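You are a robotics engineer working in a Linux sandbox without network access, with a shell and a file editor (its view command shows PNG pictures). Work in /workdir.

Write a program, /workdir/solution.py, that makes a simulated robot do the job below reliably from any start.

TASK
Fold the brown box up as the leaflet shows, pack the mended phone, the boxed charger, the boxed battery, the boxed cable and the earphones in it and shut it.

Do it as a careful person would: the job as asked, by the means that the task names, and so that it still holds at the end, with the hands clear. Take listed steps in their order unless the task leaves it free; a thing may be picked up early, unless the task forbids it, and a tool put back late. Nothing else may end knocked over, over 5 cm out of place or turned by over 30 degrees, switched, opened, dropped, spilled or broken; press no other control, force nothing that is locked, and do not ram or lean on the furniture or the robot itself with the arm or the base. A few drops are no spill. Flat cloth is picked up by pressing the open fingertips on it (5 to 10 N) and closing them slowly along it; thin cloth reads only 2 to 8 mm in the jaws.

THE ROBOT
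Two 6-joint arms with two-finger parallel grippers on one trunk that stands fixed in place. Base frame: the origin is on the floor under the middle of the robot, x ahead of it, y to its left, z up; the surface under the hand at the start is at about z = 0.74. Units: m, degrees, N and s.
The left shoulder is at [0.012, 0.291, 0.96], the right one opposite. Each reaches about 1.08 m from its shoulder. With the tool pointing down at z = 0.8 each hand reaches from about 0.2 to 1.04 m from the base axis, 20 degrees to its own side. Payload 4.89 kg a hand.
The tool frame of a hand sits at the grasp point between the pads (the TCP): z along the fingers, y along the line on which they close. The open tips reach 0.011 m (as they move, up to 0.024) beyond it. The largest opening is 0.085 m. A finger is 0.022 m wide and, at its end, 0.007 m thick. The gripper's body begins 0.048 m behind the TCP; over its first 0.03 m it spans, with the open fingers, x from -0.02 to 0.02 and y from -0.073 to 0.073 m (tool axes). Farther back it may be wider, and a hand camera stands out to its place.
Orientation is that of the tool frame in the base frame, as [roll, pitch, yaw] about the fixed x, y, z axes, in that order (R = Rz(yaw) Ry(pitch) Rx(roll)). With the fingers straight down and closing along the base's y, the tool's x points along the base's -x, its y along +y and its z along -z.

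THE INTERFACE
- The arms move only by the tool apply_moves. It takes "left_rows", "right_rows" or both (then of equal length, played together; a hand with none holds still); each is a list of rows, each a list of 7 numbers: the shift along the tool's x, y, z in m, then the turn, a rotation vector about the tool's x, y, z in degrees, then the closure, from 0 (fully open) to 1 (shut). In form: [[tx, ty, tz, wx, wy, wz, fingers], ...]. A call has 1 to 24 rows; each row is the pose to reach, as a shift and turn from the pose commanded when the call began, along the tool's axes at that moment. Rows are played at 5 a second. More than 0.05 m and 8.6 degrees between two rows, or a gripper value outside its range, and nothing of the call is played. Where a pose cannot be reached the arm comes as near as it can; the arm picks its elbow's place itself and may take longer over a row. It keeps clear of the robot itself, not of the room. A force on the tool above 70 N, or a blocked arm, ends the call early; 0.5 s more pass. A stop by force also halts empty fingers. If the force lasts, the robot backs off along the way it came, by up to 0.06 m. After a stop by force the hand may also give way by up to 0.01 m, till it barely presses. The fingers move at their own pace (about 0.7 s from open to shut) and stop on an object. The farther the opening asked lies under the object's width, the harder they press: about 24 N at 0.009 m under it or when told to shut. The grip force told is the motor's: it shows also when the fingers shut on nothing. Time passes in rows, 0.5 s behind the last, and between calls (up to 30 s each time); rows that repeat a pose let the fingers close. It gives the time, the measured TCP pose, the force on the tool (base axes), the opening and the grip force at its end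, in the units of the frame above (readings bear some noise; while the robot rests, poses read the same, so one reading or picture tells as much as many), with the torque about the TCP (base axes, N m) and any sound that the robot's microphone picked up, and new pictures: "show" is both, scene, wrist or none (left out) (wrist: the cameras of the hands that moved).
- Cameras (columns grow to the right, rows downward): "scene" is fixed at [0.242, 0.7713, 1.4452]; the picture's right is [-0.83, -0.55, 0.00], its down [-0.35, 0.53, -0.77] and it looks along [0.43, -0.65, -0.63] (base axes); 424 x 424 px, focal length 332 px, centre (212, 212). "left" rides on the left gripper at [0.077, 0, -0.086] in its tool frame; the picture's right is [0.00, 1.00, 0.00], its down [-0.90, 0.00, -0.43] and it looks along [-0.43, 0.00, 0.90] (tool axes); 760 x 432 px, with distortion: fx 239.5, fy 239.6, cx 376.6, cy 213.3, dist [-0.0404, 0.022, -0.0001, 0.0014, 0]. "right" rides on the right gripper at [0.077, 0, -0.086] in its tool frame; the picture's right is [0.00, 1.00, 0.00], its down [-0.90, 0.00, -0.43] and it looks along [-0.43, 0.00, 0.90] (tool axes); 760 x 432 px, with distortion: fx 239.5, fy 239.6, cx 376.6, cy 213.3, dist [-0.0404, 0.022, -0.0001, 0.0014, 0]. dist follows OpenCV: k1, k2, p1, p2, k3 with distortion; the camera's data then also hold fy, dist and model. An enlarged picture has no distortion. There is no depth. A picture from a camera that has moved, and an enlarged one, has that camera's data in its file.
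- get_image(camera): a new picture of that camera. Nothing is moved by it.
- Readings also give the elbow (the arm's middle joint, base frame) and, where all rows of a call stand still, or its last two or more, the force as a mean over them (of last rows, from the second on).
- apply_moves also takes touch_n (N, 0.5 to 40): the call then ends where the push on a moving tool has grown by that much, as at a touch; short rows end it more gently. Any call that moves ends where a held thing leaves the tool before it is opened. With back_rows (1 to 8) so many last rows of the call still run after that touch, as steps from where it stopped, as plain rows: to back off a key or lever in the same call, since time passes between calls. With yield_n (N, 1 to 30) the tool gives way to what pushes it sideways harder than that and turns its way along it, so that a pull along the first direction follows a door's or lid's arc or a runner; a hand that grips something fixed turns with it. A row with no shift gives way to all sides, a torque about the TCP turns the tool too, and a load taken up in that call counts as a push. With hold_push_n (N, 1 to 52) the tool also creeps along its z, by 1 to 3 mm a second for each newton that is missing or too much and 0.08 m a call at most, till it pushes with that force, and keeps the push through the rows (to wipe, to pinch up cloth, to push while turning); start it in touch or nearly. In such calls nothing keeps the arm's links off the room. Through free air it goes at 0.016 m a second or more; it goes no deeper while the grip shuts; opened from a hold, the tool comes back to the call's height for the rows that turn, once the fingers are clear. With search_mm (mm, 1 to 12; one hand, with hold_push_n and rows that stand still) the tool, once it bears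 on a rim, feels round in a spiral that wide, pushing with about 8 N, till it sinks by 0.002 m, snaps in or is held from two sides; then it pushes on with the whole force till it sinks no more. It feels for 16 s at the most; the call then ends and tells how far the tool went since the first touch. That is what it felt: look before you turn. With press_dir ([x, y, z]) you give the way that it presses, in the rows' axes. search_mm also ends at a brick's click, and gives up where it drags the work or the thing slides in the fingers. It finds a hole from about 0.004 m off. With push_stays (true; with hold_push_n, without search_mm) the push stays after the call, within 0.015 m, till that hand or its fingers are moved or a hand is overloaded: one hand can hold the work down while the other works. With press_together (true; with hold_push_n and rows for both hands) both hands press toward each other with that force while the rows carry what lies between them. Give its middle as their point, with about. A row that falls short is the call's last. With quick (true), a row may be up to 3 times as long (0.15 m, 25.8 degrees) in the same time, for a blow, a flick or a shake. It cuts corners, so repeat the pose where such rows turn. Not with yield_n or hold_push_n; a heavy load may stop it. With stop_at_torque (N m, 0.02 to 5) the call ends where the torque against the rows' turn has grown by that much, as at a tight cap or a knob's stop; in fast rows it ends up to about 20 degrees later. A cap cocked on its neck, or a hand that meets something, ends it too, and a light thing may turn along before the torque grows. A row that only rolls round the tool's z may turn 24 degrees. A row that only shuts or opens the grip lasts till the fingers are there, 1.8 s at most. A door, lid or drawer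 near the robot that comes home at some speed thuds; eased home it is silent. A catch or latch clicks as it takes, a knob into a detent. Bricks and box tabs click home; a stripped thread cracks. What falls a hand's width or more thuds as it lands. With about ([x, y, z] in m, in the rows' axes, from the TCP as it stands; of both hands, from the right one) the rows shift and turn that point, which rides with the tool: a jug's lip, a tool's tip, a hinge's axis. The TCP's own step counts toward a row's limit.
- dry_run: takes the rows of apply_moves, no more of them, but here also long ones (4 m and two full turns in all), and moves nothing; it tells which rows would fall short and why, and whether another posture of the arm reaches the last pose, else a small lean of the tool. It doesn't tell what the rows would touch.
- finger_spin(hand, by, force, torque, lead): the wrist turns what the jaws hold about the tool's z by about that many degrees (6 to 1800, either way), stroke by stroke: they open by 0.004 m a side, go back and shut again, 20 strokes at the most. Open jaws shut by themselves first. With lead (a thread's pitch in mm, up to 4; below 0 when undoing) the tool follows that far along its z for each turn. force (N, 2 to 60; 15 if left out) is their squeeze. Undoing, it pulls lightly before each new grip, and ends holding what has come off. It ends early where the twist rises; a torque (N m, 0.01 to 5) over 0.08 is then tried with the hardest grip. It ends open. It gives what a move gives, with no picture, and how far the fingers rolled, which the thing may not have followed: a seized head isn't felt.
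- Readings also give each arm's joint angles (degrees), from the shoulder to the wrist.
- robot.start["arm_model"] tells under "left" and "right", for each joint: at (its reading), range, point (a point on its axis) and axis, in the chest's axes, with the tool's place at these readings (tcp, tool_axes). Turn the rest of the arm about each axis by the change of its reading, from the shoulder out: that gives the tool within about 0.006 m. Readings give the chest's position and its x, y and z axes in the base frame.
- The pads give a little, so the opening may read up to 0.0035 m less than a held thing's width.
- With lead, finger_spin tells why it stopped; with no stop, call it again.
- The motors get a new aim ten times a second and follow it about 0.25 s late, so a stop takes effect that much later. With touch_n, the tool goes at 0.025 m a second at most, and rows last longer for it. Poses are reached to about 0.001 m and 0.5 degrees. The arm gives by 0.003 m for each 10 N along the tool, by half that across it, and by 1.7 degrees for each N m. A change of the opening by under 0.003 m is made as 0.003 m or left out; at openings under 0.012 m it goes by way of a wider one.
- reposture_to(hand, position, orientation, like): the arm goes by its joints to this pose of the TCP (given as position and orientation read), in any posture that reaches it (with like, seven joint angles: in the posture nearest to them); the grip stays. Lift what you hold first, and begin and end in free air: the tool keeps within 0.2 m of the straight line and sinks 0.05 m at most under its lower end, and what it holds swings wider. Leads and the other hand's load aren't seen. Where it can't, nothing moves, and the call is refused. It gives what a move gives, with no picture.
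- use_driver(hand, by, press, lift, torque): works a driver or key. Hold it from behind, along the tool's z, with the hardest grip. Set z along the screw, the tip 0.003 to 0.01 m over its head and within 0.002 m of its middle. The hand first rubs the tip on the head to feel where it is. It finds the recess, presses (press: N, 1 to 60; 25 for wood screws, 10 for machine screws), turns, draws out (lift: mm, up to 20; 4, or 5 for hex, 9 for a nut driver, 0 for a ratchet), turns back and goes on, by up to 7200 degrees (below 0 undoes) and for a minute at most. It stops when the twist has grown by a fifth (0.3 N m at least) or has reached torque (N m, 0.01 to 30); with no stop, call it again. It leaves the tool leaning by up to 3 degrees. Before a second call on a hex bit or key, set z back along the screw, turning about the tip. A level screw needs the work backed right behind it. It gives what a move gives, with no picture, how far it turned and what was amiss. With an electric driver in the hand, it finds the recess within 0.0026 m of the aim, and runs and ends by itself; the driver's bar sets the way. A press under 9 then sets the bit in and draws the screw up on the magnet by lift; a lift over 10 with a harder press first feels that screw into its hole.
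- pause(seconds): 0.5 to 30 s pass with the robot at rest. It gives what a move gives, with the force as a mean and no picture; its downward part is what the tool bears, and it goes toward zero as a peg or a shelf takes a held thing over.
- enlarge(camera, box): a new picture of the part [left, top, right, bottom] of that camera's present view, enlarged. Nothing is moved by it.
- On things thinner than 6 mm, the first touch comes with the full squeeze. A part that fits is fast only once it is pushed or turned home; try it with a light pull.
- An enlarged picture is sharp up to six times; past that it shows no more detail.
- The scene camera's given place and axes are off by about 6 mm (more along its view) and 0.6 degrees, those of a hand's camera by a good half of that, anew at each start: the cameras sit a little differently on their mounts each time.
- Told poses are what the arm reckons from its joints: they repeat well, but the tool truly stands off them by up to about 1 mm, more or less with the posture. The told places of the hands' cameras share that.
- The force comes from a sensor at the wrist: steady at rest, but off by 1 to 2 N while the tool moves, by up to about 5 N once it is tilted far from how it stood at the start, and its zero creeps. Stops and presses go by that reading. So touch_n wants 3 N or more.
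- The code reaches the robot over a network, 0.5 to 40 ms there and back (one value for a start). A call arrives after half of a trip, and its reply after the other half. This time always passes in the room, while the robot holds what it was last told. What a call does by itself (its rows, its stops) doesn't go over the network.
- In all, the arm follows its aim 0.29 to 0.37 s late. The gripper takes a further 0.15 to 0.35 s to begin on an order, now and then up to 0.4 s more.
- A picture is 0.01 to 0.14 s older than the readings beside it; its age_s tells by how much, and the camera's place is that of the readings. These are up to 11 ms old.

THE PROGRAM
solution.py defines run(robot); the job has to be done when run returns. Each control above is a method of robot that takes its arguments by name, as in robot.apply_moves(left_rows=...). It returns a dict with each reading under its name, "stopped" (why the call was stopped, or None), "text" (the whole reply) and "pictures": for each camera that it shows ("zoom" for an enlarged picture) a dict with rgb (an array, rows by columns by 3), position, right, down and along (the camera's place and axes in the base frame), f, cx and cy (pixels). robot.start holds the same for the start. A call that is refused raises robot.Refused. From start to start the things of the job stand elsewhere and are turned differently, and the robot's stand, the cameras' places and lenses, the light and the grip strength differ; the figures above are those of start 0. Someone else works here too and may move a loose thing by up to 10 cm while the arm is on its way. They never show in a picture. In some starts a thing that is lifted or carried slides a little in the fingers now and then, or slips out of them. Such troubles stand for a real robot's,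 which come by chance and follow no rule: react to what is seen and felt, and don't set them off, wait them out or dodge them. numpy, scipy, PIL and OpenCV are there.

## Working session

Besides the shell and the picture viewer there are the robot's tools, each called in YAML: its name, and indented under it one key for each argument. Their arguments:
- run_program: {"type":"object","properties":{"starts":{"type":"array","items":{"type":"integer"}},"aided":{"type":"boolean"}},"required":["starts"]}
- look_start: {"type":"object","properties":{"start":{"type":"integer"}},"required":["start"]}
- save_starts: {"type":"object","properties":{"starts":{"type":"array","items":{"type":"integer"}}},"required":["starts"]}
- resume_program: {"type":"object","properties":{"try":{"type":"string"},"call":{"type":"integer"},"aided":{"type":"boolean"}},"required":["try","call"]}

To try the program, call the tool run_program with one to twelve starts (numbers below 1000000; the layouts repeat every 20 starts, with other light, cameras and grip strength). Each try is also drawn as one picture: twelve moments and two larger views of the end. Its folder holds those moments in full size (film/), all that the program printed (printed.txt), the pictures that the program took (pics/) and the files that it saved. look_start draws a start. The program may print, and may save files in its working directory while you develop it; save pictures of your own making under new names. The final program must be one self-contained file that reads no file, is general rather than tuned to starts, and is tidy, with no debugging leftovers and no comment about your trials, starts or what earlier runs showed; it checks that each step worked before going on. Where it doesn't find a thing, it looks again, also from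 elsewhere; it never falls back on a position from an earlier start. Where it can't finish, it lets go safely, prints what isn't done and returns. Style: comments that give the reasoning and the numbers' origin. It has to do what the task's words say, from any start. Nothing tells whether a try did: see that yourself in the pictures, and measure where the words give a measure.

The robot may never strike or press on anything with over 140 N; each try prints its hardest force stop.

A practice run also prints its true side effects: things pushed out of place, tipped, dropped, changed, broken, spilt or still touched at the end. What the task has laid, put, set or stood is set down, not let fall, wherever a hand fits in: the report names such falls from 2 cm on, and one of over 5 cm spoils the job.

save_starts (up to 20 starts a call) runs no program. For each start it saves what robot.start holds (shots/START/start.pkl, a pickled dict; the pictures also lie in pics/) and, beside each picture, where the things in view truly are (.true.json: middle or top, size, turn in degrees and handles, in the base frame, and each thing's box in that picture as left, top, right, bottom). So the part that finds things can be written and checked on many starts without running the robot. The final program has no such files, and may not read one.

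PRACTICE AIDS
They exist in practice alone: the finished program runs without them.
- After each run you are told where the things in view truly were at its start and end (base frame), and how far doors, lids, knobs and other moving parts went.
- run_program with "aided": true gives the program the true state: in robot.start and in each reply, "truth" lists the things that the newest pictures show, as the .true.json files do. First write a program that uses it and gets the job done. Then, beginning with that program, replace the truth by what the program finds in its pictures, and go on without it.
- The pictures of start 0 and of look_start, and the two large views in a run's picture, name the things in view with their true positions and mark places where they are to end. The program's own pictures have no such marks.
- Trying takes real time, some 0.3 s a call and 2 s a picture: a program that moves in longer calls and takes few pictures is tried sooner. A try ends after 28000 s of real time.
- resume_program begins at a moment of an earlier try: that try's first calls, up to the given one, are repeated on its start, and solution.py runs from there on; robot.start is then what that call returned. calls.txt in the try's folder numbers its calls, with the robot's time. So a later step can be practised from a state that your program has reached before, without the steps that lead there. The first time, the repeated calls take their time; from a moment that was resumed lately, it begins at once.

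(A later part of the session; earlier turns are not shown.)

View /workdir/pics/leaflet.png

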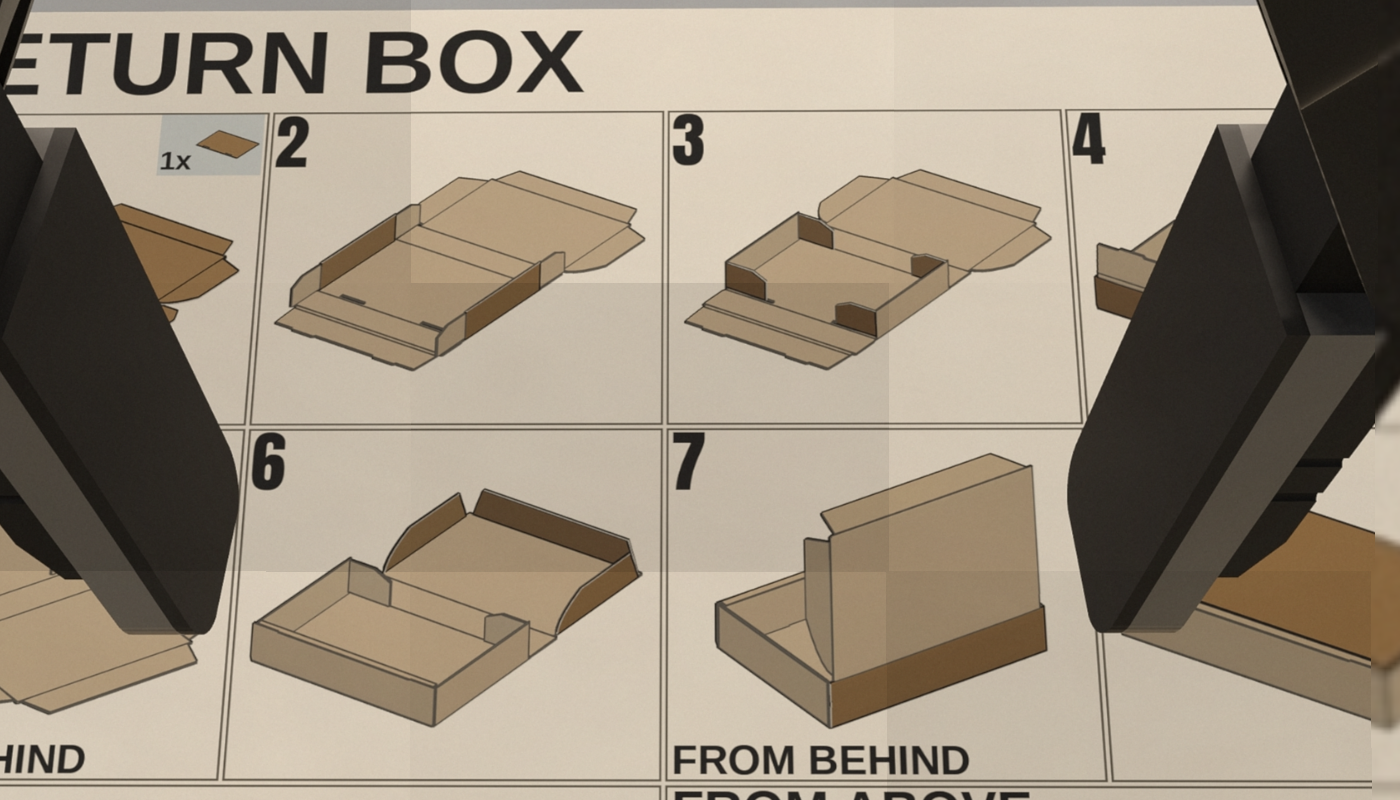

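View /workdir/pics/leaflet2.png

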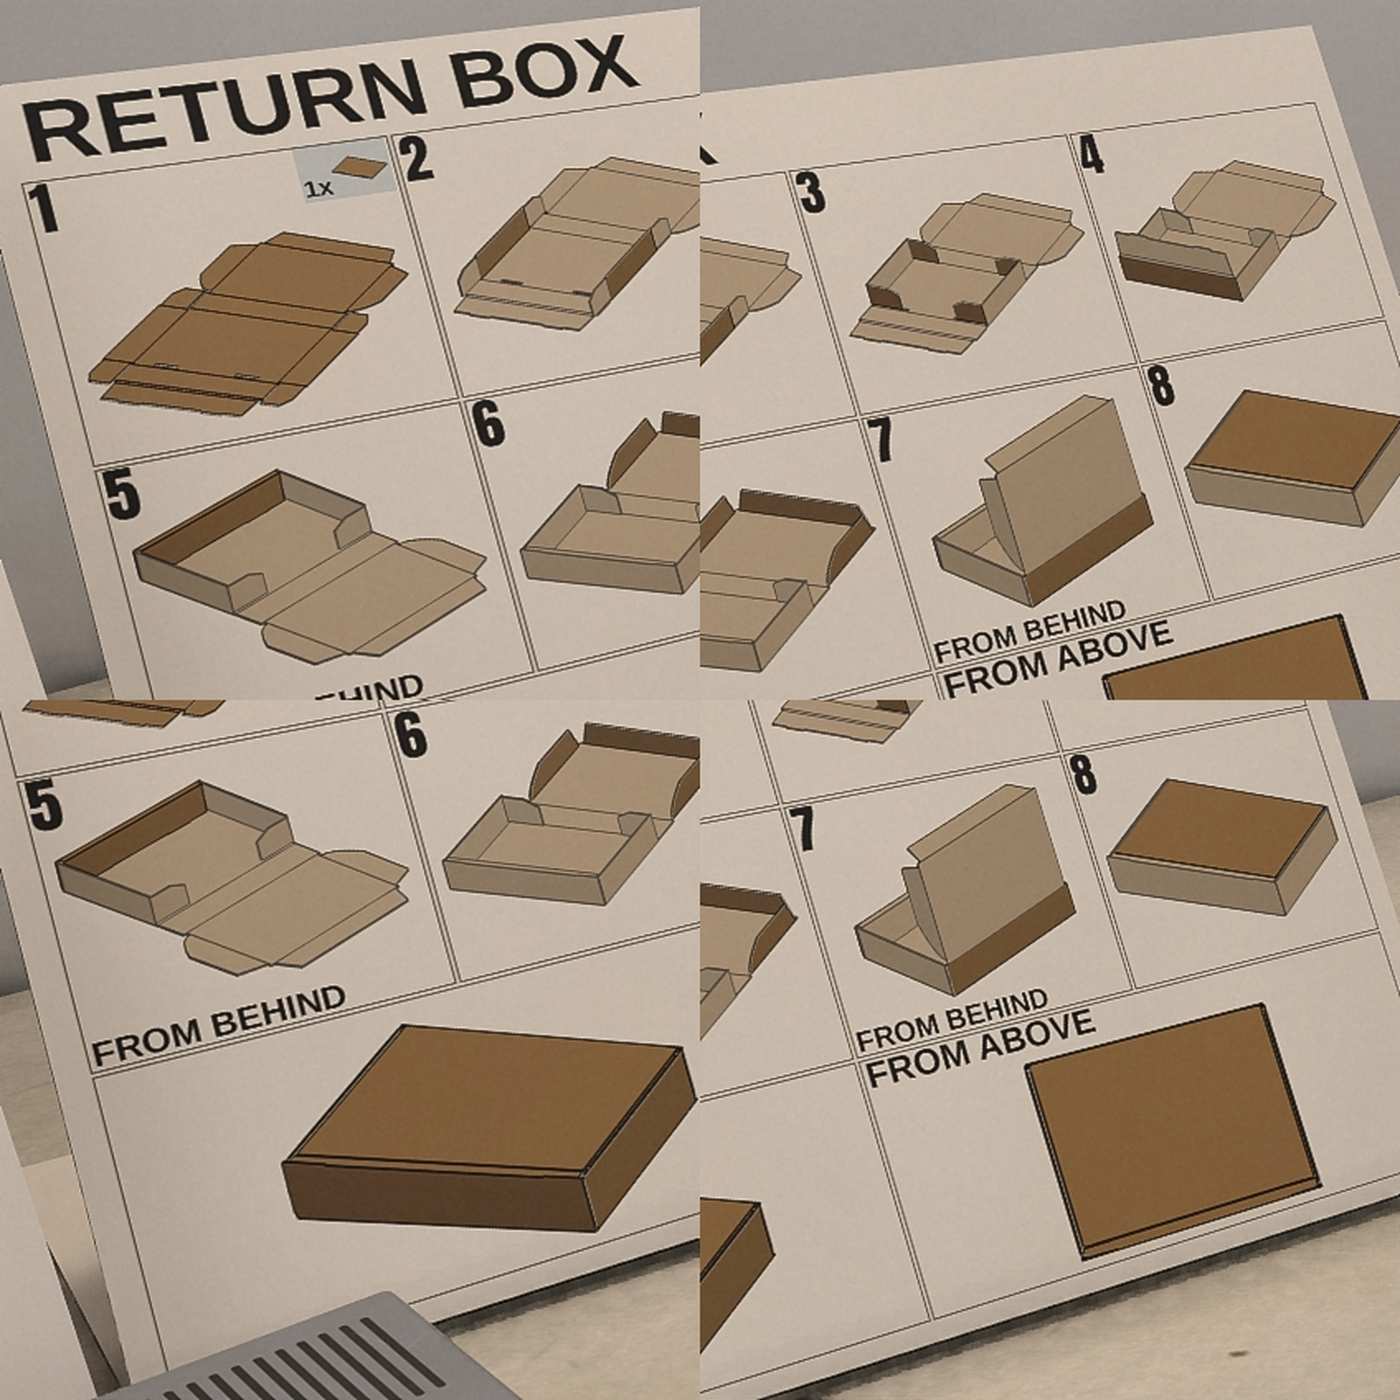

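View /workdir/pics/blank.png

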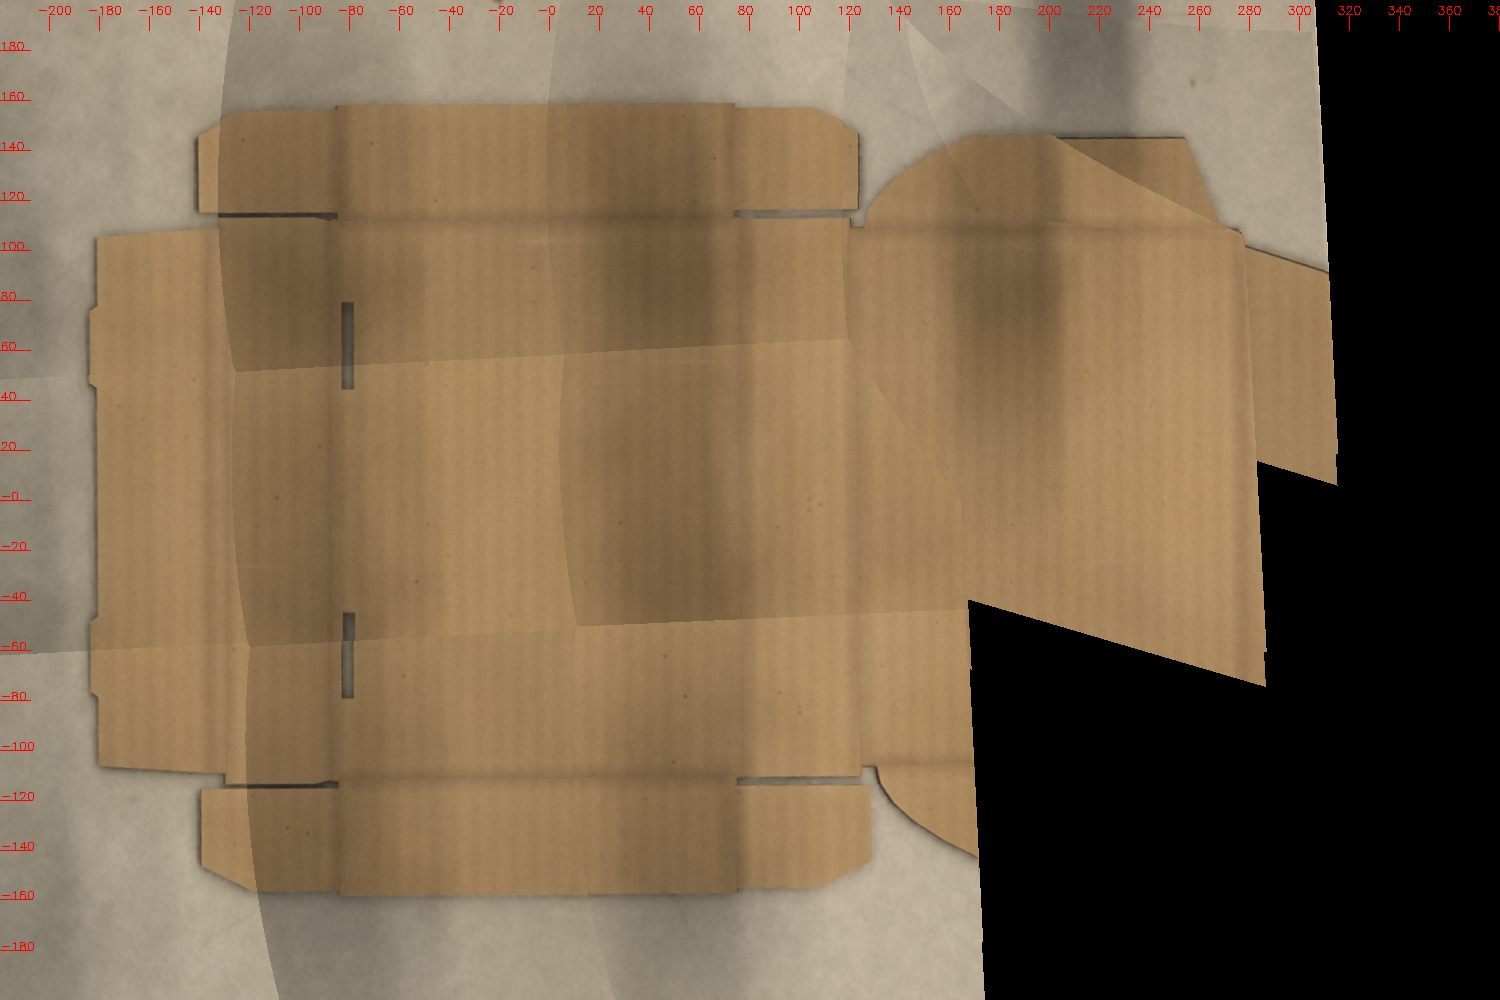

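```bash
cd /workdir; cat > dev/geom.py <<'E'
import json,numpy as np
A={}
for s in range(20):
    T={}
    for c in ['scene','left','right']:
        for t in json.load(open(f'shots/{s}/pics/000_{c}.true.json'))['things']: T.setdefault(t['name'],t)
    b=T['brown box']; C=np.array(b['centre'][:2]); a=np.radians(b['yaw']+90)
    # refine yaw
    d=np.array(T['brown box left side']['centre'][:2])-C
    if 'brown box right side' in T: d=np.array(T['brown box left side']['centre'][:2])-np.array(T['brown box right side']['centre'][:2])
    a=np.arctan2(d[1],d[0])-np.pi/2
    M=np.array([[np.cos(a),np.sin(a)],[-np.sin(a),np.cos(a)]])
    for n,t in T.items():
        if n.startswith('brown box ') :
            for k in('centre','pivot','top'):
                if k in t: A.setdefault((n,k),[]).append(M@(np.array(t[k][:2])-C))
            if 'handles' in t: A.setdefault((n,'h'),[]).append(M@(np.array(t['handles'][0][:2])-C))
    if 'small black mat' in T: print(T['small black mat'])
    print(s,[(n,T[n]['size']) for n in T if n in('mended phone','boxed charger','boxed battery','boxed cable','earphones')]) if s<3 else 0
for k,v in sorted(A.items()): print(k,np.round(np.mean(v,0)*1000,1),np.round(np.std(v,0)*1000,1),len(v))
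E
python3 dev/geom.py
```

```text
0 [('mended phone', [0.104, 0.043, 0.016]), ('boxed charger', [0.056, 0.042, 0.024]), ('boxed battery', [0.056, 0.04, 0.016]), ('boxed cable', [0.052, 0.038, 0.019]), ('earphones', [0.044, 0.04, 0.019])]
1 [('mended phone', [0.104, 0.043, 0.016]), ('boxed charger', [0.056, 0.042, 0.024]), ('boxed battery', [0.056, 0.04, 0.016]), ('boxed cable', [0.052, 0.038, 0.019]), ('earphones', [0.044, 0.04, 0.019])]
2 [('mended phone', [0.104, 0.043, 0.016]), ('boxed charger', [0.056, 0.042, 0.024]), ('boxed battery', [0.056, 0.04, 0.016]), ('boxed cable', [0.052, 0.038, 0.019]), ('earphones', [0.044, 0.04, 0.019])]
{'name': 'small black mat', 'centre': [0.56, -0.416, 0.743], 'size': [0.218, 0.278, 0.006], 'yaw': 9.0, 'tilt': 0, 'foot_top_z': [0.74, 0.746], 'box': [251, 95, 325, 151]}
{'name': 'small black mat', 'centre': [0.562, -0.489, 0.743], 'size': [0.218, 0.278, 0.006], 'yaw': 165.0, 'tilt': 0, 'foot_top_z': [0.74, 0.746], 'box': [237, 168, 324, 201]}
{'name': 'small black mat', 'centre': [0.57, -0.492, 0.743], 'size': [0.218, 0.278, 0.006], 'yaw': 145.0, 'tilt': 0, 'foot_top_z': [0.74, 0.746], 'box': [296, 166, 396, 203]}
{'name': 'small black mat', 'centre': [0.677, -0.416, 0.743], 'size': [0.218, 0.278, 0.006], 'yaw': -174.0, 'tilt': 0, 'foot_top_z': [0.74, 0.746], 'box': [254, 176, 325, 218]}
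{'name': 'small black mat', 'centre': [0.613, -0.359, 0.743], 'size': [0.218, 0.278, 0.006], 'yaw': -106.0, 'tilt': 0, 'foot_top_z': [0.74, 0.746], 'box': [204, 114, 286, 160]}
{'name': 'small black mat', 'centre': [0.777, -0.31, 0.743], 'size': [0.218, 0.278, 0.006], 'yaw': 1.0, 'tilt': 0, 'foot_top_z': [0.74, 0.746], 'box': [252, 169, 319, 222]}
{'name': 'small black mat', 'centre': [0.692, -0.353, 0.743], 'size': [0.218, 0.278, 0.006], 'yaw': 101.0, 'tilt': 0, 'foot_top_z': [0.74, 0.746], 'box': [224, 130, 320, 178]}
{'name': 'small black mat', 'centre': [0.541, -0.335, 0.743], 'size': [0.218, 0.278, 0.006], 'yaw': 175.0, 'tilt': 0, 'foot_top_z': [0.74, 0.746], 'box': [233, 150, 324, 220]}
('brown box back wall', 'centre') [104.4  -0. ] [0.4 0.5] 20
('brown box back wall', 'pivot') [81.6 -0.1] [0.4 0.5] 20
('brown box front wall', 'centre') [-104.2    0.2] [0.4 0.4] 19
('brown box front wall', 'pivot') [-81.5  -0. ] [0.4 0.5] 19
('brown box inner wall', 'centre') [-155.4    0.3] [0.4 0.4] 13
('brown box inner wall', 'h') [-169.5    0.2] [0.4 0.5] 13
('brown box inner wall', 'pivot') [-133.3    0.3] [0.3 0.4] 13
('brown box inside', 'top') [ 1.8 -0.1] [0.5 0.5] 20
('brown box left back ear', 'centre') [103.8 133.8] [0.5 0.5] 16
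('brown box left back ear', 'h') [122.8 124.6] [0.4 0.4] 16
('brown box left back ear', 'pivot') [ 78.2 134.6] [0.5 0.4] 16
('brown box left front ear', 'centre') [-106.4  134.1] [0.4 0.5] 15
('brown box left front ear', 'h') [-128.8  125. ] [0.4 0.4] 15
('brown box left front ear', 'pivot') [-78.1 134.7] [0.3 0.4] 15
('brown box left lid wing', 'centre') [206.3 123.8] [0.3 0.5] 8
('brown box left lid wing', 'h') [216.1 135.6] [0.5 0.4] 8
('brown box left lid wing', 'pivot') [203.2 106.7] [0.4 0.4] 8
('brown box left side', 'centre') [  0.  134.1] [0.3 0.3] 20
('brown box left side', 'pivot') [1.000e-01 1.115e+02] [0.4 0.4] 20
('brown box lid', 'centre') [203.1  -0.4] [0.4 0.4] 9
('brown box lid', 'pivot') [126.8  -0.2] [0.3 0.5] 9
('brown box lid flap', 'centre') [298.7   0.3] [0. 0.] 1
('brown box lid flap', 'h') [3.09e+02 2.00e-01] [0. 0.] 1
('brown box lid flap', 'pivot') [280.3   0.3] [0. 0.] 1
('brown box right back ear', 'centre') [ 103.7 -133.8] [0.4 0.4] 8
('brown box right back ear', 'h') [ 122.4 -129.8] [0.2 0.5] 8
('brown box right back ear', 'pivot') [  78.2 -135. ] [0.4 0.5] 8
('brown box right front ear', 'centre') [-106.7 -134. ] [0.6 0.2] 9
('brown box right front ear', 'h') [-129.  -129.7] [0.6 0.2] 9
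('brown box right front ear', 'pivot') [ -78.2 -134.6] [0.5 0.3] 9
('brown box right lid wing', 'centre') [ 205.8 -124.8] [0.3 0.5] 3
('brown box right lid wing', 'h') [ 216.3 -136.3] [0.5 0.1] 3
('brown box right lid wing', 'pivot') [ 203.1 -107.5] [0.4 0.4] 3
('brown box right side', 'centre') [   0.  -134.2] [0.3 0.4] 17
('brown box right side', 'pivot') [   0.  -111.5] [0.4 0.4] 17
('brown box wall top', 'centre') [-130.1    0. ] [0.2 0.5] 14
('brown box wall top', 'pivot') [-1.265e+02  1.000e-01] [0.5 0.5] 14
```

View /workdir/runs/005_start2/film.png

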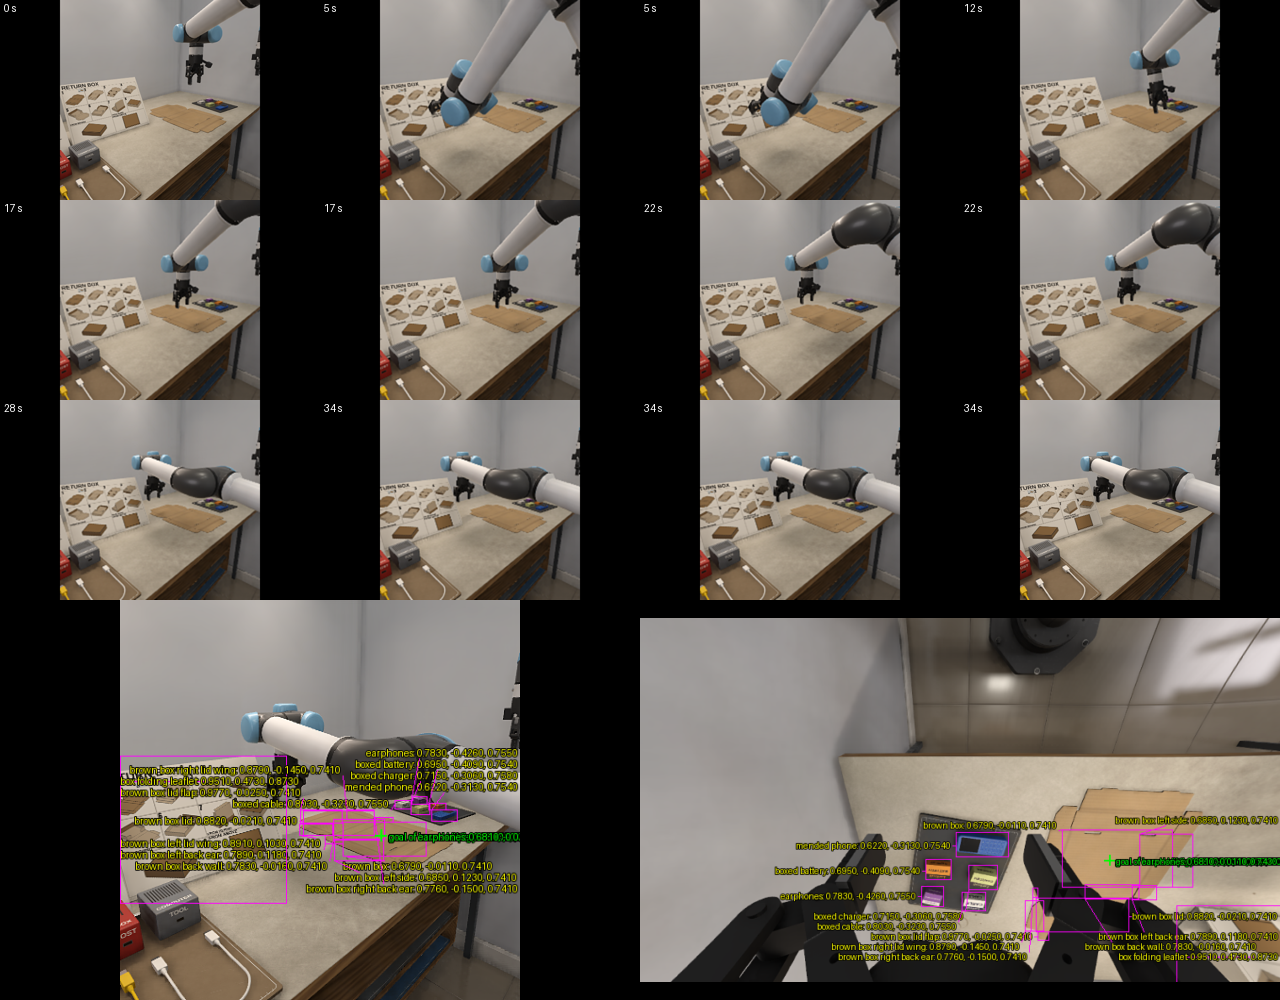

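```bash
cd /workdir; cat > dev/lib.py <<'E'
import numpy as np, pickle, cv2
from PIL import Image
from scipy.spatial.transform import Rotation as Ro
np.set_printoptions(precision=4,suppress=True,linewidth=200)
def Rm(o): return Ro.from_euler('xyz',o,degrees=True).as_matrix()
def rot(ax,deg):
    ax=np.array(ax,float); return Ro.from_rotvec(ax/np.linalg.norm(ax)*np.radians(deg)).as_matrix()
X,Y,Z=np.eye(3)
DOWN=np.diag([-1.,1,-1])
HANDS=('left','right')
def interp(a,b,n):
    rv=Ro.from_matrix(a[1].T@b[1]).as_rotvec()
    return [(a[0]+(b[0]-a[0])*k/n,a[1]@Ro.from_rotvec(rv*k/n).as_matrix(),b[2]) for k in range(1,n+1)]
class B:
    def __init__(s,robot):
        s.r=robot; s.last=robot.start
        s.c={h:(np.array(robot.start[h+'_position']),Rm(robot.start[h+'_orientation']),0. if robot.start[h+'_grip_width']>0.08 else 1-robot.start[h+'_grip_width']/0.085 if robot.start[h+'_grip_width']>0.004 else 1.) for h in HANDS}
        s.T={}; s.note(robot.start); s.k=0
    def note(s,r):
        s.last={**s.last,**r}
        for t in r.get('truth') or []: s.T[t['name'].replace('brown box ','')]=t
    def pos(s,h): return np.array(s.last[h+'_position'])
    def F(s,h): return np.array(s.last[h+'_ft_force'])
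    def sync(s,h): s.c[h]=(s.pos(h),Rm(s.last[h+'_orientation']),s.c[h][2])
    def move(s,v=0.04,w=8,hold=0,**kw):
        ways={h:kw.pop(h) for h in HANDS if h in kw}
        for h in ways:
            if not isinstance(ways[h],list): ways[h]=[ways[h]]
        N=max(len(x) for x in ways.values()); P={h:[] for h in ways}; cur={h:s.c[h] for h in ways}
        for i in range(N):
            nxt={}; n=1
            for h in ways:
                q=ways[h][min(i,len(ways[h])-1)]; q=tuple(q)+(None,)*(3-len(q))
                q=tuple(cur[h][j] if q[j] is None else q[j] for j in range(3)); nxt[h]=(np.array(q[0],float),q[1],q[2])
                n=max(n,int(np.ceil(max(np.linalg.norm(q[0]-cur[h][0])/v,np.degrees(Ro.from_matrix(cur[h][1].T@q[1]).magnitude())/w)-1e-6)))
            for h in ways: P[h]+=interp(cur[h],nxt[h],n); cur[h]=nxt[h]
        for h in ways: P[h]+=[P[h][-1]]*hold
        n=len(next(iter(P.values())))
        for i in range(0,n,24):
            a={}
            for h in ways:
                p0,R0,_=s.c[h]
                a[h+'_rows']=[[float(x) for x in list(R0.T@(q-p0))+list(np.degrees(Ro.from_matrix(R0.T@Q).as_rotvec()))+[g]] for q,Q,g in P[h][i:i+24]]
            r=s.r.apply_moves(**a,**kw); s.note(r)
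            for h in ways:
                s.c[h]=P[h][min(n,i+24)-1]
                e=np.linalg.norm(s.pos(h)-s.c[h][0])
                if r['stopped'] or 'hold_push_n' in kw or 'yield_n' in kw: s.sync(h)
                elif e>0.008: print('SHORT',h,e,r['text'][-300:]); s.sync(h)
            if r['stopped']:
                print('STOP',r['stopped']); break
        return r
    def frame(s):
        b=s.T['brown box']; s.C=np.array(b['centre']); s.C[2]=0.74
        d=np.array(s.T['left side']['pivot'])-np.array(s.T['right side']['pivot']) if 'right side' in s.T and 'left side' in s.T and s.fresh else None
        a=b['yaw']+90 if d is None else np.degrees(np.arctan2(d[1],d[0]))-90
        s.Q=rot(Z,a)
    fresh=True
    def W(s,u,v,z): return s.C+s.Q@np.array([u,v,z])/1000
    def L(s,p): return s.Q.T@(np.array(p)-s.C)*1000
    def look(s,cam='scene',name=None,box=None):
        r=s.r.get_image(camera=cam) if box is None else s.r.enlarge(camera=cam,box=box); s.note(r)
        if name: sv(r,name,cam if box is None else 'zoom')
        return r
    def zoom(s,name,c=(0,0,20),half=0.2):
        p=s.r.start['pictures'].get('scene') or s.scene
        d=s.W(*c)-np.array(p['position']); z=d@np.array(p['along']); u=p['f']*(d@np.array(p['right']))/z+p['cx']; v=p['f']*(d@np.array(p['down']))/z+p['cy']; h=p['f']*half/z
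        return s.look('scene',name,[int(u-h),int(v-h),int(u+h),int(v+h)])
    def say(s,tag,r=None):
        t=tag+' '
        for h in HANDS: t+=f"{h[0]}:{np.round(s.L(s.pos(h)),1)} F{np.round(s.Q.T@s.F(h),1)} w{s.last[h+'_grip_width']*1000:.1f} "
        if r is not None:
            t+='\n    '+' '.join(f"{''.join(w[0] for w in q['name'].replace('brown box ','').split())}={q['now']:.0f}" for q in r.get('truth') or [] if 'now' in q)
            for q in r.get('truth') or []:
                if q['name']=='brown box': t+=f" box{np.round(s.L(q['centre']))} yaw{q['yaw']} tilt{q['tilt']}"
        print(t)
def sv(r,n,c='zoom'):
    p=r['pictures'][c]; Image.fromarray(p['rgb']).save(n+'.png'); pickle.dump(p,open(n+'.pkl','wb'))
E
cat > dev/e1.py <<'E'
def run(robot):
    b=B(robot); b.frame(); W=b.W; Q=b.Q
    TIP=24
    RL=Q@rot(X,-20)@rot(Z,-90)@DOWN   # leaning to the left, camera to the left
    RR=Q@rot(Z,90)@DOWN
    def at(p,R): return p-R[:,2]*0.024
    print(RL,RR)
    b.move(left=(at(W(0,50,100),RL),RL,1.),right=(at(W(0,-175,100),RR),RR,1.))
    b.move(left=(at(W(0,50,15),RL),),right=(at(W(0,-175,15),RR),)); b.say('above')
    r=b.move(right=(at(W(0,-175,-10),RR),),touch_n=3,v=0.002); b.say('touch'); print(r['text'])
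    b.note(robot.pause(seconds=1)); b.say('pause')
    z0=b.L(b.pos('right'))[2]
    b.move(right=(b.c['right'][0]+Z*0.005,)); b.say('up5'); 
    r=b.move(left=(b.c['left'][0]-Z*0.025,),touch_n=12,v=0.002); b.say('touch')
    b.note(robot.pause(seconds=1)); b.say('pause')
    b.sync('right')
    for k in range(12):
        b.move(right=(b.c['right'][0]-Z*0.0005,),hold=2); b.say('dn')
        if b.F('right')[2]>2: break
    b.zoom('a')
E
cat dev/lib.py dev/e1.py > solution.py
```

```text
(no output)
```

run_program:
  starts: [12]
  aided: true

```text
start 12: the program ran to its end; ended at 28 s after 20 calls; force stops 0; side effects: parcel is still touched; picture: runs/006_start12/film.png
truly, at the start (base frame, m): brown box middle [0.599, -0.018, 0.741], turned -88.0 degrees; mended phone middle [0.53, -0.305, 0.754], turned -103.0 degrees; brown box inside top [0.601, -0.018, 0.743], turned -88.0 degrees; boxed charger middle [0.623, -0.305, 0.758], turned -110.0 degrees; boxed battery middle [0.595, -0.406, 0.754], turned -101.0 degrees; boxed cable middle [0.71, -0.329, 0.755], turned -104.0 degrees; earphones middle [0.682, -0.43, 0.755], turned -112.0 degrees; brown box left side middle [0.593, 0.116, 0.741], turned to 0.0 degrees (shut 90.0, open 0.0); brown box left front ear middle [0.487, 0.112, 0.741], turned to 0.0 degrees (shut 90.0, open 0.0); brown box front wall middle [0.495, -0.022, 0.741], turned to -0.0 degrees (shut 90.0, open 0.0); brown box wall top middle [0.469, -0.023, 0.741], turned to -0.0 degrees (shut 90.0, open 0.0); brown box left back ear middle [0.697, 0.121, 0.741], turned to 0.0 degrees (shut 90.0, open 0.0); brown box inner wall middle [0.444, -0.024, 0.741], turned to -0.0 degrees (shut 90.0, open 0.0);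 brown box back wall middle [0.703, -0.013, 0.741], turned to -0.0 degrees (shut 90.0, open 0.0); small black mat middle [0.613, -0.359, 0.743], turned -106.0 degrees; brown box right side middle [0.605, -0.152, 0.741], turned to 0.0 degrees (shut 90.0, open 0.0)
truly, at the end (base frame, m): brown box middle [0.599, -0.018, 0.741], turned -88.0 degrees; mended phone middle [0.53, -0.305, 0.754], turned -103.0 degrees; brown box inside top [0.601, -0.018, 0.743], turned -88.0 degrees; boxed charger middle [0.623, -0.305, 0.758], turned -110.0 degrees; boxed battery middle [0.595, -0.406, 0.754], turned -101.0 degrees; boxed cable middle [0.71, -0.329, 0.755], turned -104.0 degrees; earphones middle [0.682, -0.43, 0.755], turned -112.0 degrees; brown box right side middle [0.605, -0.152, 0.741], turned to -0.0 degrees (shut 90.0, open 0.0); brown box left side middle [0.593, 0.116, 0.741], turned to -0.0 degrees (shut 90.0, open 0.0); brown box right back ear middle [0.708, -0.147, 0.741], turned to 0.0 degrees (shut 90.0, open 0.0); brown box right front ear middle [0.498, -0.156, 0.741], turned to -0.0 degrees (shut 90.0, open 0.0); brown box front wall middle [0.495, -0.022, 0.741], turned to -0.0 degrees (shut 90.0, open 0.0); brown box back wall middle [0.703, -0.013, 0.741], turned to -0.0 degrees (shut 90.0, open 0.0); brown box left back ear middle [0.697, 0.121, 0.742], turned to 0.0 degrees (shut 90.0, open 0.0); brown box left front ear middle [0.487, 0.112, 0.741], turned to 0.0 degrees (shut 90.0, open 0.0); brown box wall top middle [0.469, -0.023, 0.741], turned to -0.0 degrees (shut 90.0, open 0.0)
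truly, parts that move: brown box left side turns from 90 (shut) to 0 (open) degrees: 0 at the start, 0 to 0 on the way, -0 at the end; brown box left front ear turns from 90 (shut) to 0 (open) degrees: 0 at the start, 0 to 0 on the way, 0 at the end; brown box front wall turns from 90 (shut) to 0 (open) degrees: -0 at the start, -0 to -0 on the way, -0 at the end; brown box wall top turns from 90 (shut) to 0 (open) degrees: -0 at the start, -0 to -0 on the way, -0 at the end; brown box left back ear turns from 90 (shut) to 0 (open) degrees: 0 at the start, 0 to 0 on the way, 0 at the end; brown box inner wall turns from 90 (shut) to 0 (open) degrees: -0 at the start, -0 to -0 on the way, -0 at the end; brown box back wall turns from 90 (shut) to 0 (open) degrees: -0 at the start, -0 to -0 on the way, -0 at the end; brown box right side turns from 90 (shut) to 0 (open) degrees: 0 at the start, 0 to 0 on the way, -0 at the end
 [179.9, 20.2, 92.5]
left_ft_force: [0.2, 0.6, 0.2]
left_wrist_torque: [-0.06, 0.0, -0.02]
left_grip_width: 0.0
left_grip_force: 36.0
left_joint angles: [16.4, 36.5, 0.0, 105.4, 148.9, 71.0, -69.9]
left_elbow: [0.301, 0.3421, 1.301]
right_position: [0.607, -0.1928, 0.7633]
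right_orientation: [-179.9, 0.1, -87.3]
right_ft_force: [-0.2, -0.3, 0.7]
right_wrist_torque: [0.08, -0.01, 0.03]
right_grip_width: 0.0
right_grip_force: 35.9
right_joint angles: [9.4, 33.6, 0.0, 108.4, 142.1, 89.9, -83.2]
right_elbow: [0.2911, -0.3749, 1.314]
right joints allow a turn about the tool's z of: [250.0, -90.0]
chest position: [0.0, -0.0001, 0.9601]
chest axes: [[1.0, 0.0, 0.0], [0.0, 1.0, 0.0], [0.0, 0.0, 1.0]]
stopped in row 10 (right hand): the force on the tool changed by as much as was asked; the commanded pose now lies on the row's line, as far along as the tool got
pause l:[-0.5 58.4 37.6] F[0.2 0.7 0.3] w0.0 r:[   0.3 -175.    23.3] F[-0.4 -0.4  0.3] w0.0 
up5 l:[-0.5 58.4 37.6] F[0.3 0.9 0.2] w0.0 r:[   0.1 -175.    28.4] F[ 0.2 -0.6 -0.6] w0.0 
STOP stopped in row 9 (left hand): the force on the tool changed by as much as was asked; the commanded pose now lies on the row's line, as far along as the tool got
touch l:[-0.6 58.6 29.3] F[ 1.  -0.   0.9] w0.0 r:[   0.1 -175.    28.4] F[-0.6 -0.5 -0.6] w0.0 
pause l:[-0.6 58.6 29.3] F[0.8 0.2 0.9] w0.0 r:[  -0.  -175.    28.4] F[-0.3 -0.6 -0.5] w0.0 
dn l:[-0.6 58.6 29.3] F[0.7 0.3 0.9] w0.0 r:[  -0.  -175.    28.4] F[-0.4 -1.  -1.1] w0.0 
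dn l:[-0.6 58.6 29.3] F[0.6 0.3 0.9] w0.0 r:[   0.1 -175.1   27.3] F[-0.5 -0.7 -0.5] w0.0 
dn l:[-0.6 58.6 29.3] F[0.6 0.4 0.8] w0.0 r:[   0.1 -175.1   27.4] F[-1.  -0.8 -0.6] w0.0 
dn l:[-0.6 58.6 29.3] F[0.7 0.3 0.6] w0.0 r:[   0.2 -175.    26.6] F[-0.7 -0.6 -0.2] w0.0 
dn l:[-0.6 58.6 29.3] F[0.6 0.2 0.9] w0.0 r:[   0.2 -175.    26.6] F[-0.6 -0.4 -0.5] w0.0 
dn l:[-0.6 58.7 29.3] F[0.5 0.2 1. ] w0.0 r:[  -0.  -174.8   25.5] F[-0.3 -1.  -0.2] w0.0 
dn l:[-0.6 58.7 29.3] F[0.6 0.2 1. ] w0.0 r:[  -0.  -174.8   25.5] F[-0.6 -0.6 -0.2] w0.0 
dn l:[-0.7 58.7 29.3] F[0.5 0.3 1. ] w0.0 r:[   0.1 -174.9   24.6] F[-0.1 -1.  -0.6] w0.0 
dn l:[-0.7 58.7 29.3] F[0.6 0.3 1. ] w0.0 r:[  -0.1 -174.8   23.9] F[-0.  -0.7 -0.4] w0.0 
dn l:[-0.7 58.7 29.3] F[0.7 0.2 1. ] w0.0 r:[  -0.  -174.8   23.9] F[ 0.3 -0.7  0. ] w0.0 
dn l:[-0.7 58.7 29.3] F[0.5 0.2 1. ] w0.0 r:[  -0.1 -174.8   23.4] F[-0.8 -0.7  1.5] w0.0 
dn l:[-0.7 58.7 29.3] F[0.8 0.2 0.8] w0.0 r:[  -0.1 -174.8   23.4] F[-0.7 -0.6  2.3] w0.0
```

```bash
cd /workdir; cat > dev/e1.py <<'E'
def run(robot):
    b=B(robot); b.frame(); W=b.W; Q=b.Q
    RL=Q@rot(X,-25)@rot(Z,-90)@DOWN   # leaning to the left, camera to the left
    RR=Q@rot(Z,90)@DOWN
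    def at(p,R): return p-R[:,2]*0.0235
    b.move(left=(at(W(0,30,100),RL),RL,1.),right=(at(W(0,-175,100),RR),RR,1.))
    b.move(left=(at(W(0,30,15),RL),),right=(at(W(0,-175,10),RR),))
    r=b.move(right=(at(W(0,-175,-10),RR),),touch_n=3,v=0.002); b.say('touch')
    z0=b.L(b.pos('right'))[2]
    b.move(right=(W(0,-175,z0+0.7),)); b.say('up'); 
    r=b.move(left=(b.c['left'][0]-Z*0.025,),touch_n=5,v=0.002); b.say('touch')
    b.move(left=(b.c['left'][0]-Z*0.005,),hold=2); b.say('press')
    b.move(right=(W(0,-160,z0+0.7),),touch_n=3,v=0.002); b.say('edge')
    v0=b.L(b.pos('right'))[1]
    for th in (0,5,10,20,30,40,50,60,70,80,90):
        a=np.radians(th)
        b.move(right=(W(0,v0+2+45*(1-np.cos(a)),z0+0.7+(45*np.sin(a) if th<=30 else 22.5)),),hold=2,v=0.003); b.say(f'th{th}',b.zoom(f'a{th}',(0,-110,20),0.15))
    b.move(right=(W(0,-170,z0+22.5),),v=0.01,hold=2);b.say('rel',b.zoom('rel',(0,-110,20),0.15))
    robot.pause(seconds=10);b.say('rel10',b.zoom('rel',(0,-110,20),0.15))
E
sed -i "s/print('STOP',r\['stopped'\])/print('STOP',r['stopped'][:70])/" dev/lib.py
cat dev/lib.py dev/e1.py > solution.py
```

```text
(no output)
```

run_program:
  starts: [12]
  aided: true

```text
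start 12: the program ran to its end; ended at 43 s after 33 calls; force stops 0; side effects: parcel is still touched; picture: runs/007_start12/film.png
truly, at the start (base frame, m): brown box middle [0.599, -0.018, 0.741], turned -88.0 degrees; mended phone middle [0.53, -0.305, 0.754], turned -103.0 degrees; brown box inside top [0.601, -0.018, 0.743], turned -88.0 degrees; boxed charger middle [0.623, -0.305, 0.758], turned -110.0 degrees; boxed battery middle [0.595, -0.406, 0.754], turned -101.0 degrees; boxed cable middle [0.71, -0.329, 0.755], turned -104.0 degrees; earphones middle [0.682, -0.43, 0.755], turned -112.0 degrees; brown box left side middle [0.593, 0.116, 0.741], turned to 0.0 degrees (shut 90.0, open 0.0); brown box left front ear middle [0.487, 0.112, 0.741], turned to 0.0 degrees (shut 90.0, open 0.0); brown box front wall middle [0.495, -0.022, 0.741], turned to -0.0 degrees (shut 90.0, open 0.0); brown box wall top middle [0.469, -0.023, 0.741], turned to -0.0 degrees (shut 90.0, open 0.0); brown box left back ear middle [0.697, 0.121, 0.741], turned to 0.0 degrees (shut 90.0, open 0.0); brown box inner wall middle [0.444, -0.024, 0.741], turned to -0.0 degrees (shut 90.0, open 0.0); brown box back wall middle [0.703, -0.013, 0.741], turned to -0.0 degrees (shut 90.0, open 0.0); small black mat middle [0.613, -0.359, 0.743], turned -106.0 degrees; brown box right side middle [0.605, -0.152, 0.741], turned to 0.0 degrees (shut 90.0, open 0.0)
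truly, at the end (base frame, m): brown box middle [0.599, -0.016, 0.741], turned -88.0 degrees; mended phone middle [0.53, -0.305, 0.754], turned -103.0 degrees; brown box inside top [0.601, -0.016, 0.743], turned -88.0 degrees; boxed charger middle [0.623, -0.305, 0.758], turned -110.0 degrees; boxed battery middle [0.595, -0.406, 0.754], turned -101.0 degrees; boxed cable middle [0.71, -0.329, 0.755], turned -104.0 degrees; earphones middle [0.682, -0.43, 0.755], turned -112.0 degrees; brown box right side middle [0.604, -0.15, 0.742], turned to 0.2 degrees (shut 90.0, open 0.0); brown box left side middle [0.594, 0.118, 0.741], turned to -0.0 degrees (shut 90.0, open 0.0); brown box front wall middle [0.495, -0.02, 0.741], turned to -0.0 degrees (shut 90.0, open 0.0); brown box back wall middle [0.703, -0.012, 0.741], turned to -0.0 degrees (shut 90.0, open 0.0); brown box right back ear middle [0.708, -0.145, 0.742], turned to 0.0 degrees (shut 90.0, open 0.0); brown box right front ear middle [0.497, -0.154, 0.742], turned to 0.0 degrees (shut 90.0, open 0.0); brown box wall top middle [0.469, -0.021, 0.741], turned to -0.0 degrees (shut 90.0, open 0.0); brown box left back ear middle [0.697, 0.122, 0.742], turned to 0.0 degrees (shut 90.0, open 0.0); brown box left front ear middle [0.487, 0.114, 0.742], turned to 0.0 degrees (shut 90.0, open 0.0)
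truly, parts that move: brown box left side turns from 90 (shut) to 0 (open) degrees: 0 at the start, 0 to 0 on the way, -0 at the end; brown box left front ear turns from 90 (shut) to 0 (open) degrees: 0 at the start, 0 to 0 on the way, 0 at the end; brown box front wall turns from 90 (shut) to 0 (open) degrees: -0 at the start, -0 to -0 on the way, -0 at the end; brown box wall top turns from 90 (shut) to 0 (open) degrees: -0 at the start, -0 to -0 on the way, -0 at the end; brown box left back ear turns from 90 (shut) to 0 (open) degrees: 0 at the start, 0 to 0 on the way, 0 at the end; brown box inner wall turns from 90 (shut) to 0 (open) degrees: -0 at the start, -0 to -0 on the way, -0 at the end; brown box back wall turns from 90 (shut) to 0 (open) degrees: -0 at the start, -0 to -0 on the way, -0 at the end; brown box right side turns from 90 (shut) to 0 (open) degrees: 0 at the start, 0 to 0.2 on the way, 0.2 at the end
F[-0.3 -0.1  0. ] w0.0 
STOP stopped in row 7 (right hand): the force on the tool changed by as muc
edge l:[ 0.6 39.9 29.3] F[0.9 1.6 1.8] w0.0 r:[  -0.3 -166.4   24.1] F[-0.4 -0.7  0. ] w0.0 
th0 l:[ 0.6 39.7 29.3] F[1.  1.2 1.5] w0.0 r:[  -0.2 -164.9   24.2] F[-0.6 -2.1  0.4] w0.0 
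    rs=-0 ls=0 rbe=0 fw=0 bw=-0 rfe=0 wt=-0 lbe=0 lfe=0 box[0. 2. 1.] yaw-88.0 tilt0
th5 l:[ 0.6 39.7 29.3] F[0.4 1.1 1.6] w0.0 r:[  -0.5 -164.4   28.1] F[-0.4 -0.5 -0.6] w0.0 
    rs=0 ls=0 rbe=0 fw=0 bw=-0 rfe=0 wt=-0 lbe=0 lfe=0 box[0. 2. 1.] yaw-88.0 tilt0
th10 l:[ 0.6 39.7 29.3] F[0.7 0.9 1.5] w0.0 r:[  -0.5 -163.8   31.8] F[-0.7 -0.5 -0.4] w0.0 
    rs=0 ls=0 rbe=0 fw=0 bw=-0 rfe=0 wt=-0 lbe=0 lfe=0 box[0. 2. 1.] yaw-88.0 tilt0
th20 l:[ 0.6 39.7 29.3] F[0.7 0.9 1.6] w0.0 r:[  -0.8 -162.2   39.4] F[-0.1 -0.4 -0.6] w0.0 
    rs=0 ls=0 rbe=0 fw=0 bw=-0 rfe=0 wt=-0 lbe=0 lfe=0 box[0. 2. 1.] yaw-88.0 tilt0
th30 l:[ 0.6 39.7 29.3] F[0.7 1.  1.4] w0.0 r:[  -0.6 -158.6   46.7] F[-0.3 -0.8 -0.3] w0.0 
    rs=0 ls=0 fw=0 bw=-0 rbe=0 rfe=0 wt=-0 lbe=0 lfe=0 box[0. 2. 1.] yaw-88.0 tilt0
th40 l:[ 0.6 39.7 29.3] F[0.7 0.9 1.5] w0.0 r:[  -0.6 -153.8   47.1] F[-0.3 -1.  -0.9] w0.0 
    rs=0 ls=0 fw=0 bw=-0 rbe=0 rfe=0 wt=-0 lbe=0 lfe=0 box[0. 2. 1.] yaw-88.0 tilt0
th50 l:[ 0.6 39.7 29.3] F[0.5 1.1 1.6] w0.0 r:[  -0.7 -148.8   46.7] F[-0.5 -0.9  0.1] w0.0 
    rs=0 ls=0 rbe=0 fw=0 bw=-0 rfe=0 wt=-0 lbe=0 lfe=0 box[0. 2. 1.] yaw-88.0 tilt0
th60 l:[ 0.6 39.7 29.3] F[0.5 0.9 1.6] w0.0 r:[  -0.8 -142.6   46.7] F[-0.7 -0.9  0.1] w0.0 
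    rs=0 ls=0 rbe=0 fw=-0 bw=-0 rfe=0 wt=-0 lbe=0 lfe=0 box[0. 2. 1.] yaw-88.0 tilt0
th70 l:[ 0.6 39.7 29.3] F[0.4 0.9 1.5] w0.0 r:[  -0.4 -134.7   46.8] F[-0.2 -0.8  0. ] w0.0 
    rs=0 ls=0 rbe=0 fw=-0 bw=-0 rfe=0 wt=-0 lbe=0 lfe=0 box[0. 2. 1.] yaw-88.0 tilt0
th80 l:[ 0.6 39.7 29.3] F[0.6 0.9 1.6] w0.0 r:[  -0.2 -127.8   47. ] F[-0.2 -0.7  0.1] w0.0 
    rs=0 ls=0 rbe=0 fw=-0 bw=-0 rfe=0 wt=-0 lbe=0 lfe=0 box[0. 2. 1.] yaw-88.0 tilt0
th90 l:[ 0.6 39.7 29.3] F[0.6 0.8 1.7] w0.0 r:[  -0.7 -119.9   46.3] F[-0.1 -0.4  0. ] w0.0 
    rs=0 ls=0 rbe=0 fw=-0 bw=-0 rfe=0 wt=-0 lbe=0 lfe=0 box[0. 2. 1.] yaw-88.0 tilt0
rel l:[ 0.6 39.7 29.3] F[0.7 1.  1.4] w0.0 r:[  -0.4 -170.    46.4] F[-0.  -0.1 -0.2] w0.0 
    rs=0 ls=0 fw=-0 bw=-0 rbe=0 rfe=0 wt=-0 lbe=0 lfe=0 box[0. 2. 1.] yaw-88.0 tilt0
rel10 l:[ 0.6 39.7 29.3] F[0.7 1.  1.4] w0.0 r:[  -0.4 -170.    46.4] F[-0.  -0.1 -0.2] w0.0 
    rs=0 ls=-0 fw=-0 bw=-0 rbe=0 rfe=0 wt=-0 lbe=0 lfe=0 box[0. 2. 1.] yaw-88.0 tilt0
```

```bash
cd /workdir; head -12 runs/007_start12/printed.txt
```

```text
STOP stopped in row 8 (right hand): the force on the tool changed by as muc
touch l:[ 0.3 39.5 36.8] F[0.1 0.5 0.4] w0.0 r:[   0.3 -175.    23.2] F[0.2 0.3 0.5] w0.0 
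up l:[ 0.4 39.5 36.7] F[0.  0.5 0.4] w0.0 r:[  -0.8 -175.2   24.3] F[ 0.2 -0.5 -0.2] w0.0 
STOP stopped in row 6 (left hand): the force on the tool changed by as much
touch l:[ 0.6 39.6 29.3] F[0.2 0.6 0.6] w0.0 r:[  -0.6 -175.3   24.1] F[-0.2 -0.3 -0.2] w0.0 
press l:[ 0.6 39.7 28.9] F[-2.1  1.3 11.3] w0.0 r:[  -0.8 -175.2   24.3] F[-0.3 -0.1  0. ] w0.0 
STOP stopped in row 7 (right hand): the force on the tool changed by as muc
edge l:[ 0.6 39.9 29.3] F[0.9 1.6 1.8] w0.0 r:[  -0.3 -166.4   24.1] F[-0.4 -0.7  0. ] w0.0 
th0 l:[ 0.6 39.7 29.3] F[1.  1.2 1.5] w0.0 r:[  -0.2 -164.9   24.2] F[-0.6 -2.1  0.4] w0.0 
    rs=-0 ls=0 rbe=0 fw=0 bw=-0 rfe=0 wt=-0 lbe=0 lfe=0 box[0. 2. 1.] yaw-88.0 tilt0
th5 l:[ 0.6 39.7 29.3] F[0.4 1.1 1.6] w0.0 r:[  -0.5 -164.4   28.1] F[-0.4 -0.5 -0.6] w0.0 
    rs=0 ls=0 rbe=0 fw=0 bw=-0 rfe=0 wt=-0 lbe=0 lfe=0 box[0. 2. 1.] yaw-88.0 tilt0
```

View /workdir/runs/007_start12/a0.png

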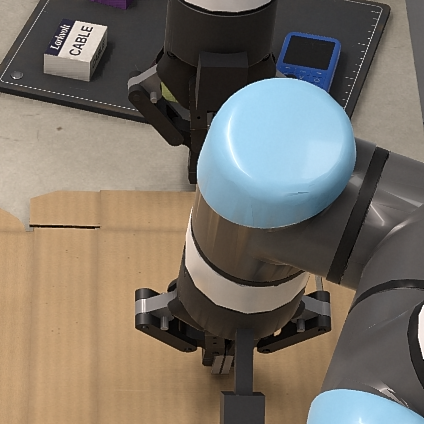

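```bash
cd /workdir; cat > dev/e1.py <<'E'
def run(robot):
    b=B(robot); b.frame(); W=b.W; Q=b.Q
    RL=Q@rot(X,-25)@rot(Z,-90)@DOWN   # leaning to the left, camera to the left
    RR=Q@rot(Z,90)@DOWN
    def at(p,R): return p-R[:,2]*0.0235
    b.move(left=(at(W(0,30,100),RL),RL,1.),right=(at(W(0,-175,100),RR),RR,1.))
    b.move(left=(at(W(0,30,15),RL),),right=(at(W(0,-175,10),RR),))
    r=b.move(right=(at(W(0,-175,-10),RR),),touch_n=3,v=0.002); b.say('touch')
    z0=b.L(b.pos('right'))[2]
    b.move(right=(W(0,-175,z0+0.7),)); b.say('up'); 
    r=b.move(left=(b.c['left'][0]-Z*0.025,),touch_n=5,v=0.002); b.say('touch')
    r=b.move(left=(None,),hold=4,hold_push_n=20,push_stays=True,press_dir=list(RL.T@-Z)); b.say('press'); print(r['text'][-300:])
    b.move(right=(W(0,-160,z0+0.7),),touch_n=3,v=0.002); b.say('edge')
    v0=b.L(b.pos('right'))[1]
    r=b.move(right=(None,),hold=4,hold_push_n=6,press_dir=list(RR.T@Q[:,1])); b.say('push'); print(r['text'][-300:])
    r=b.move(right=(b.c['right'][0]+Z*0.015,),v=0.001,hold_push_n=6,press_dir=list(RR.T@Q[:,1])); b.say('lift',b.zoom('a',(0,-110,20),0.2)); print(r['text'][-300:])
E
cat dev/lib.py dev/e1.py > solution.py
```

```text
(no output)
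```

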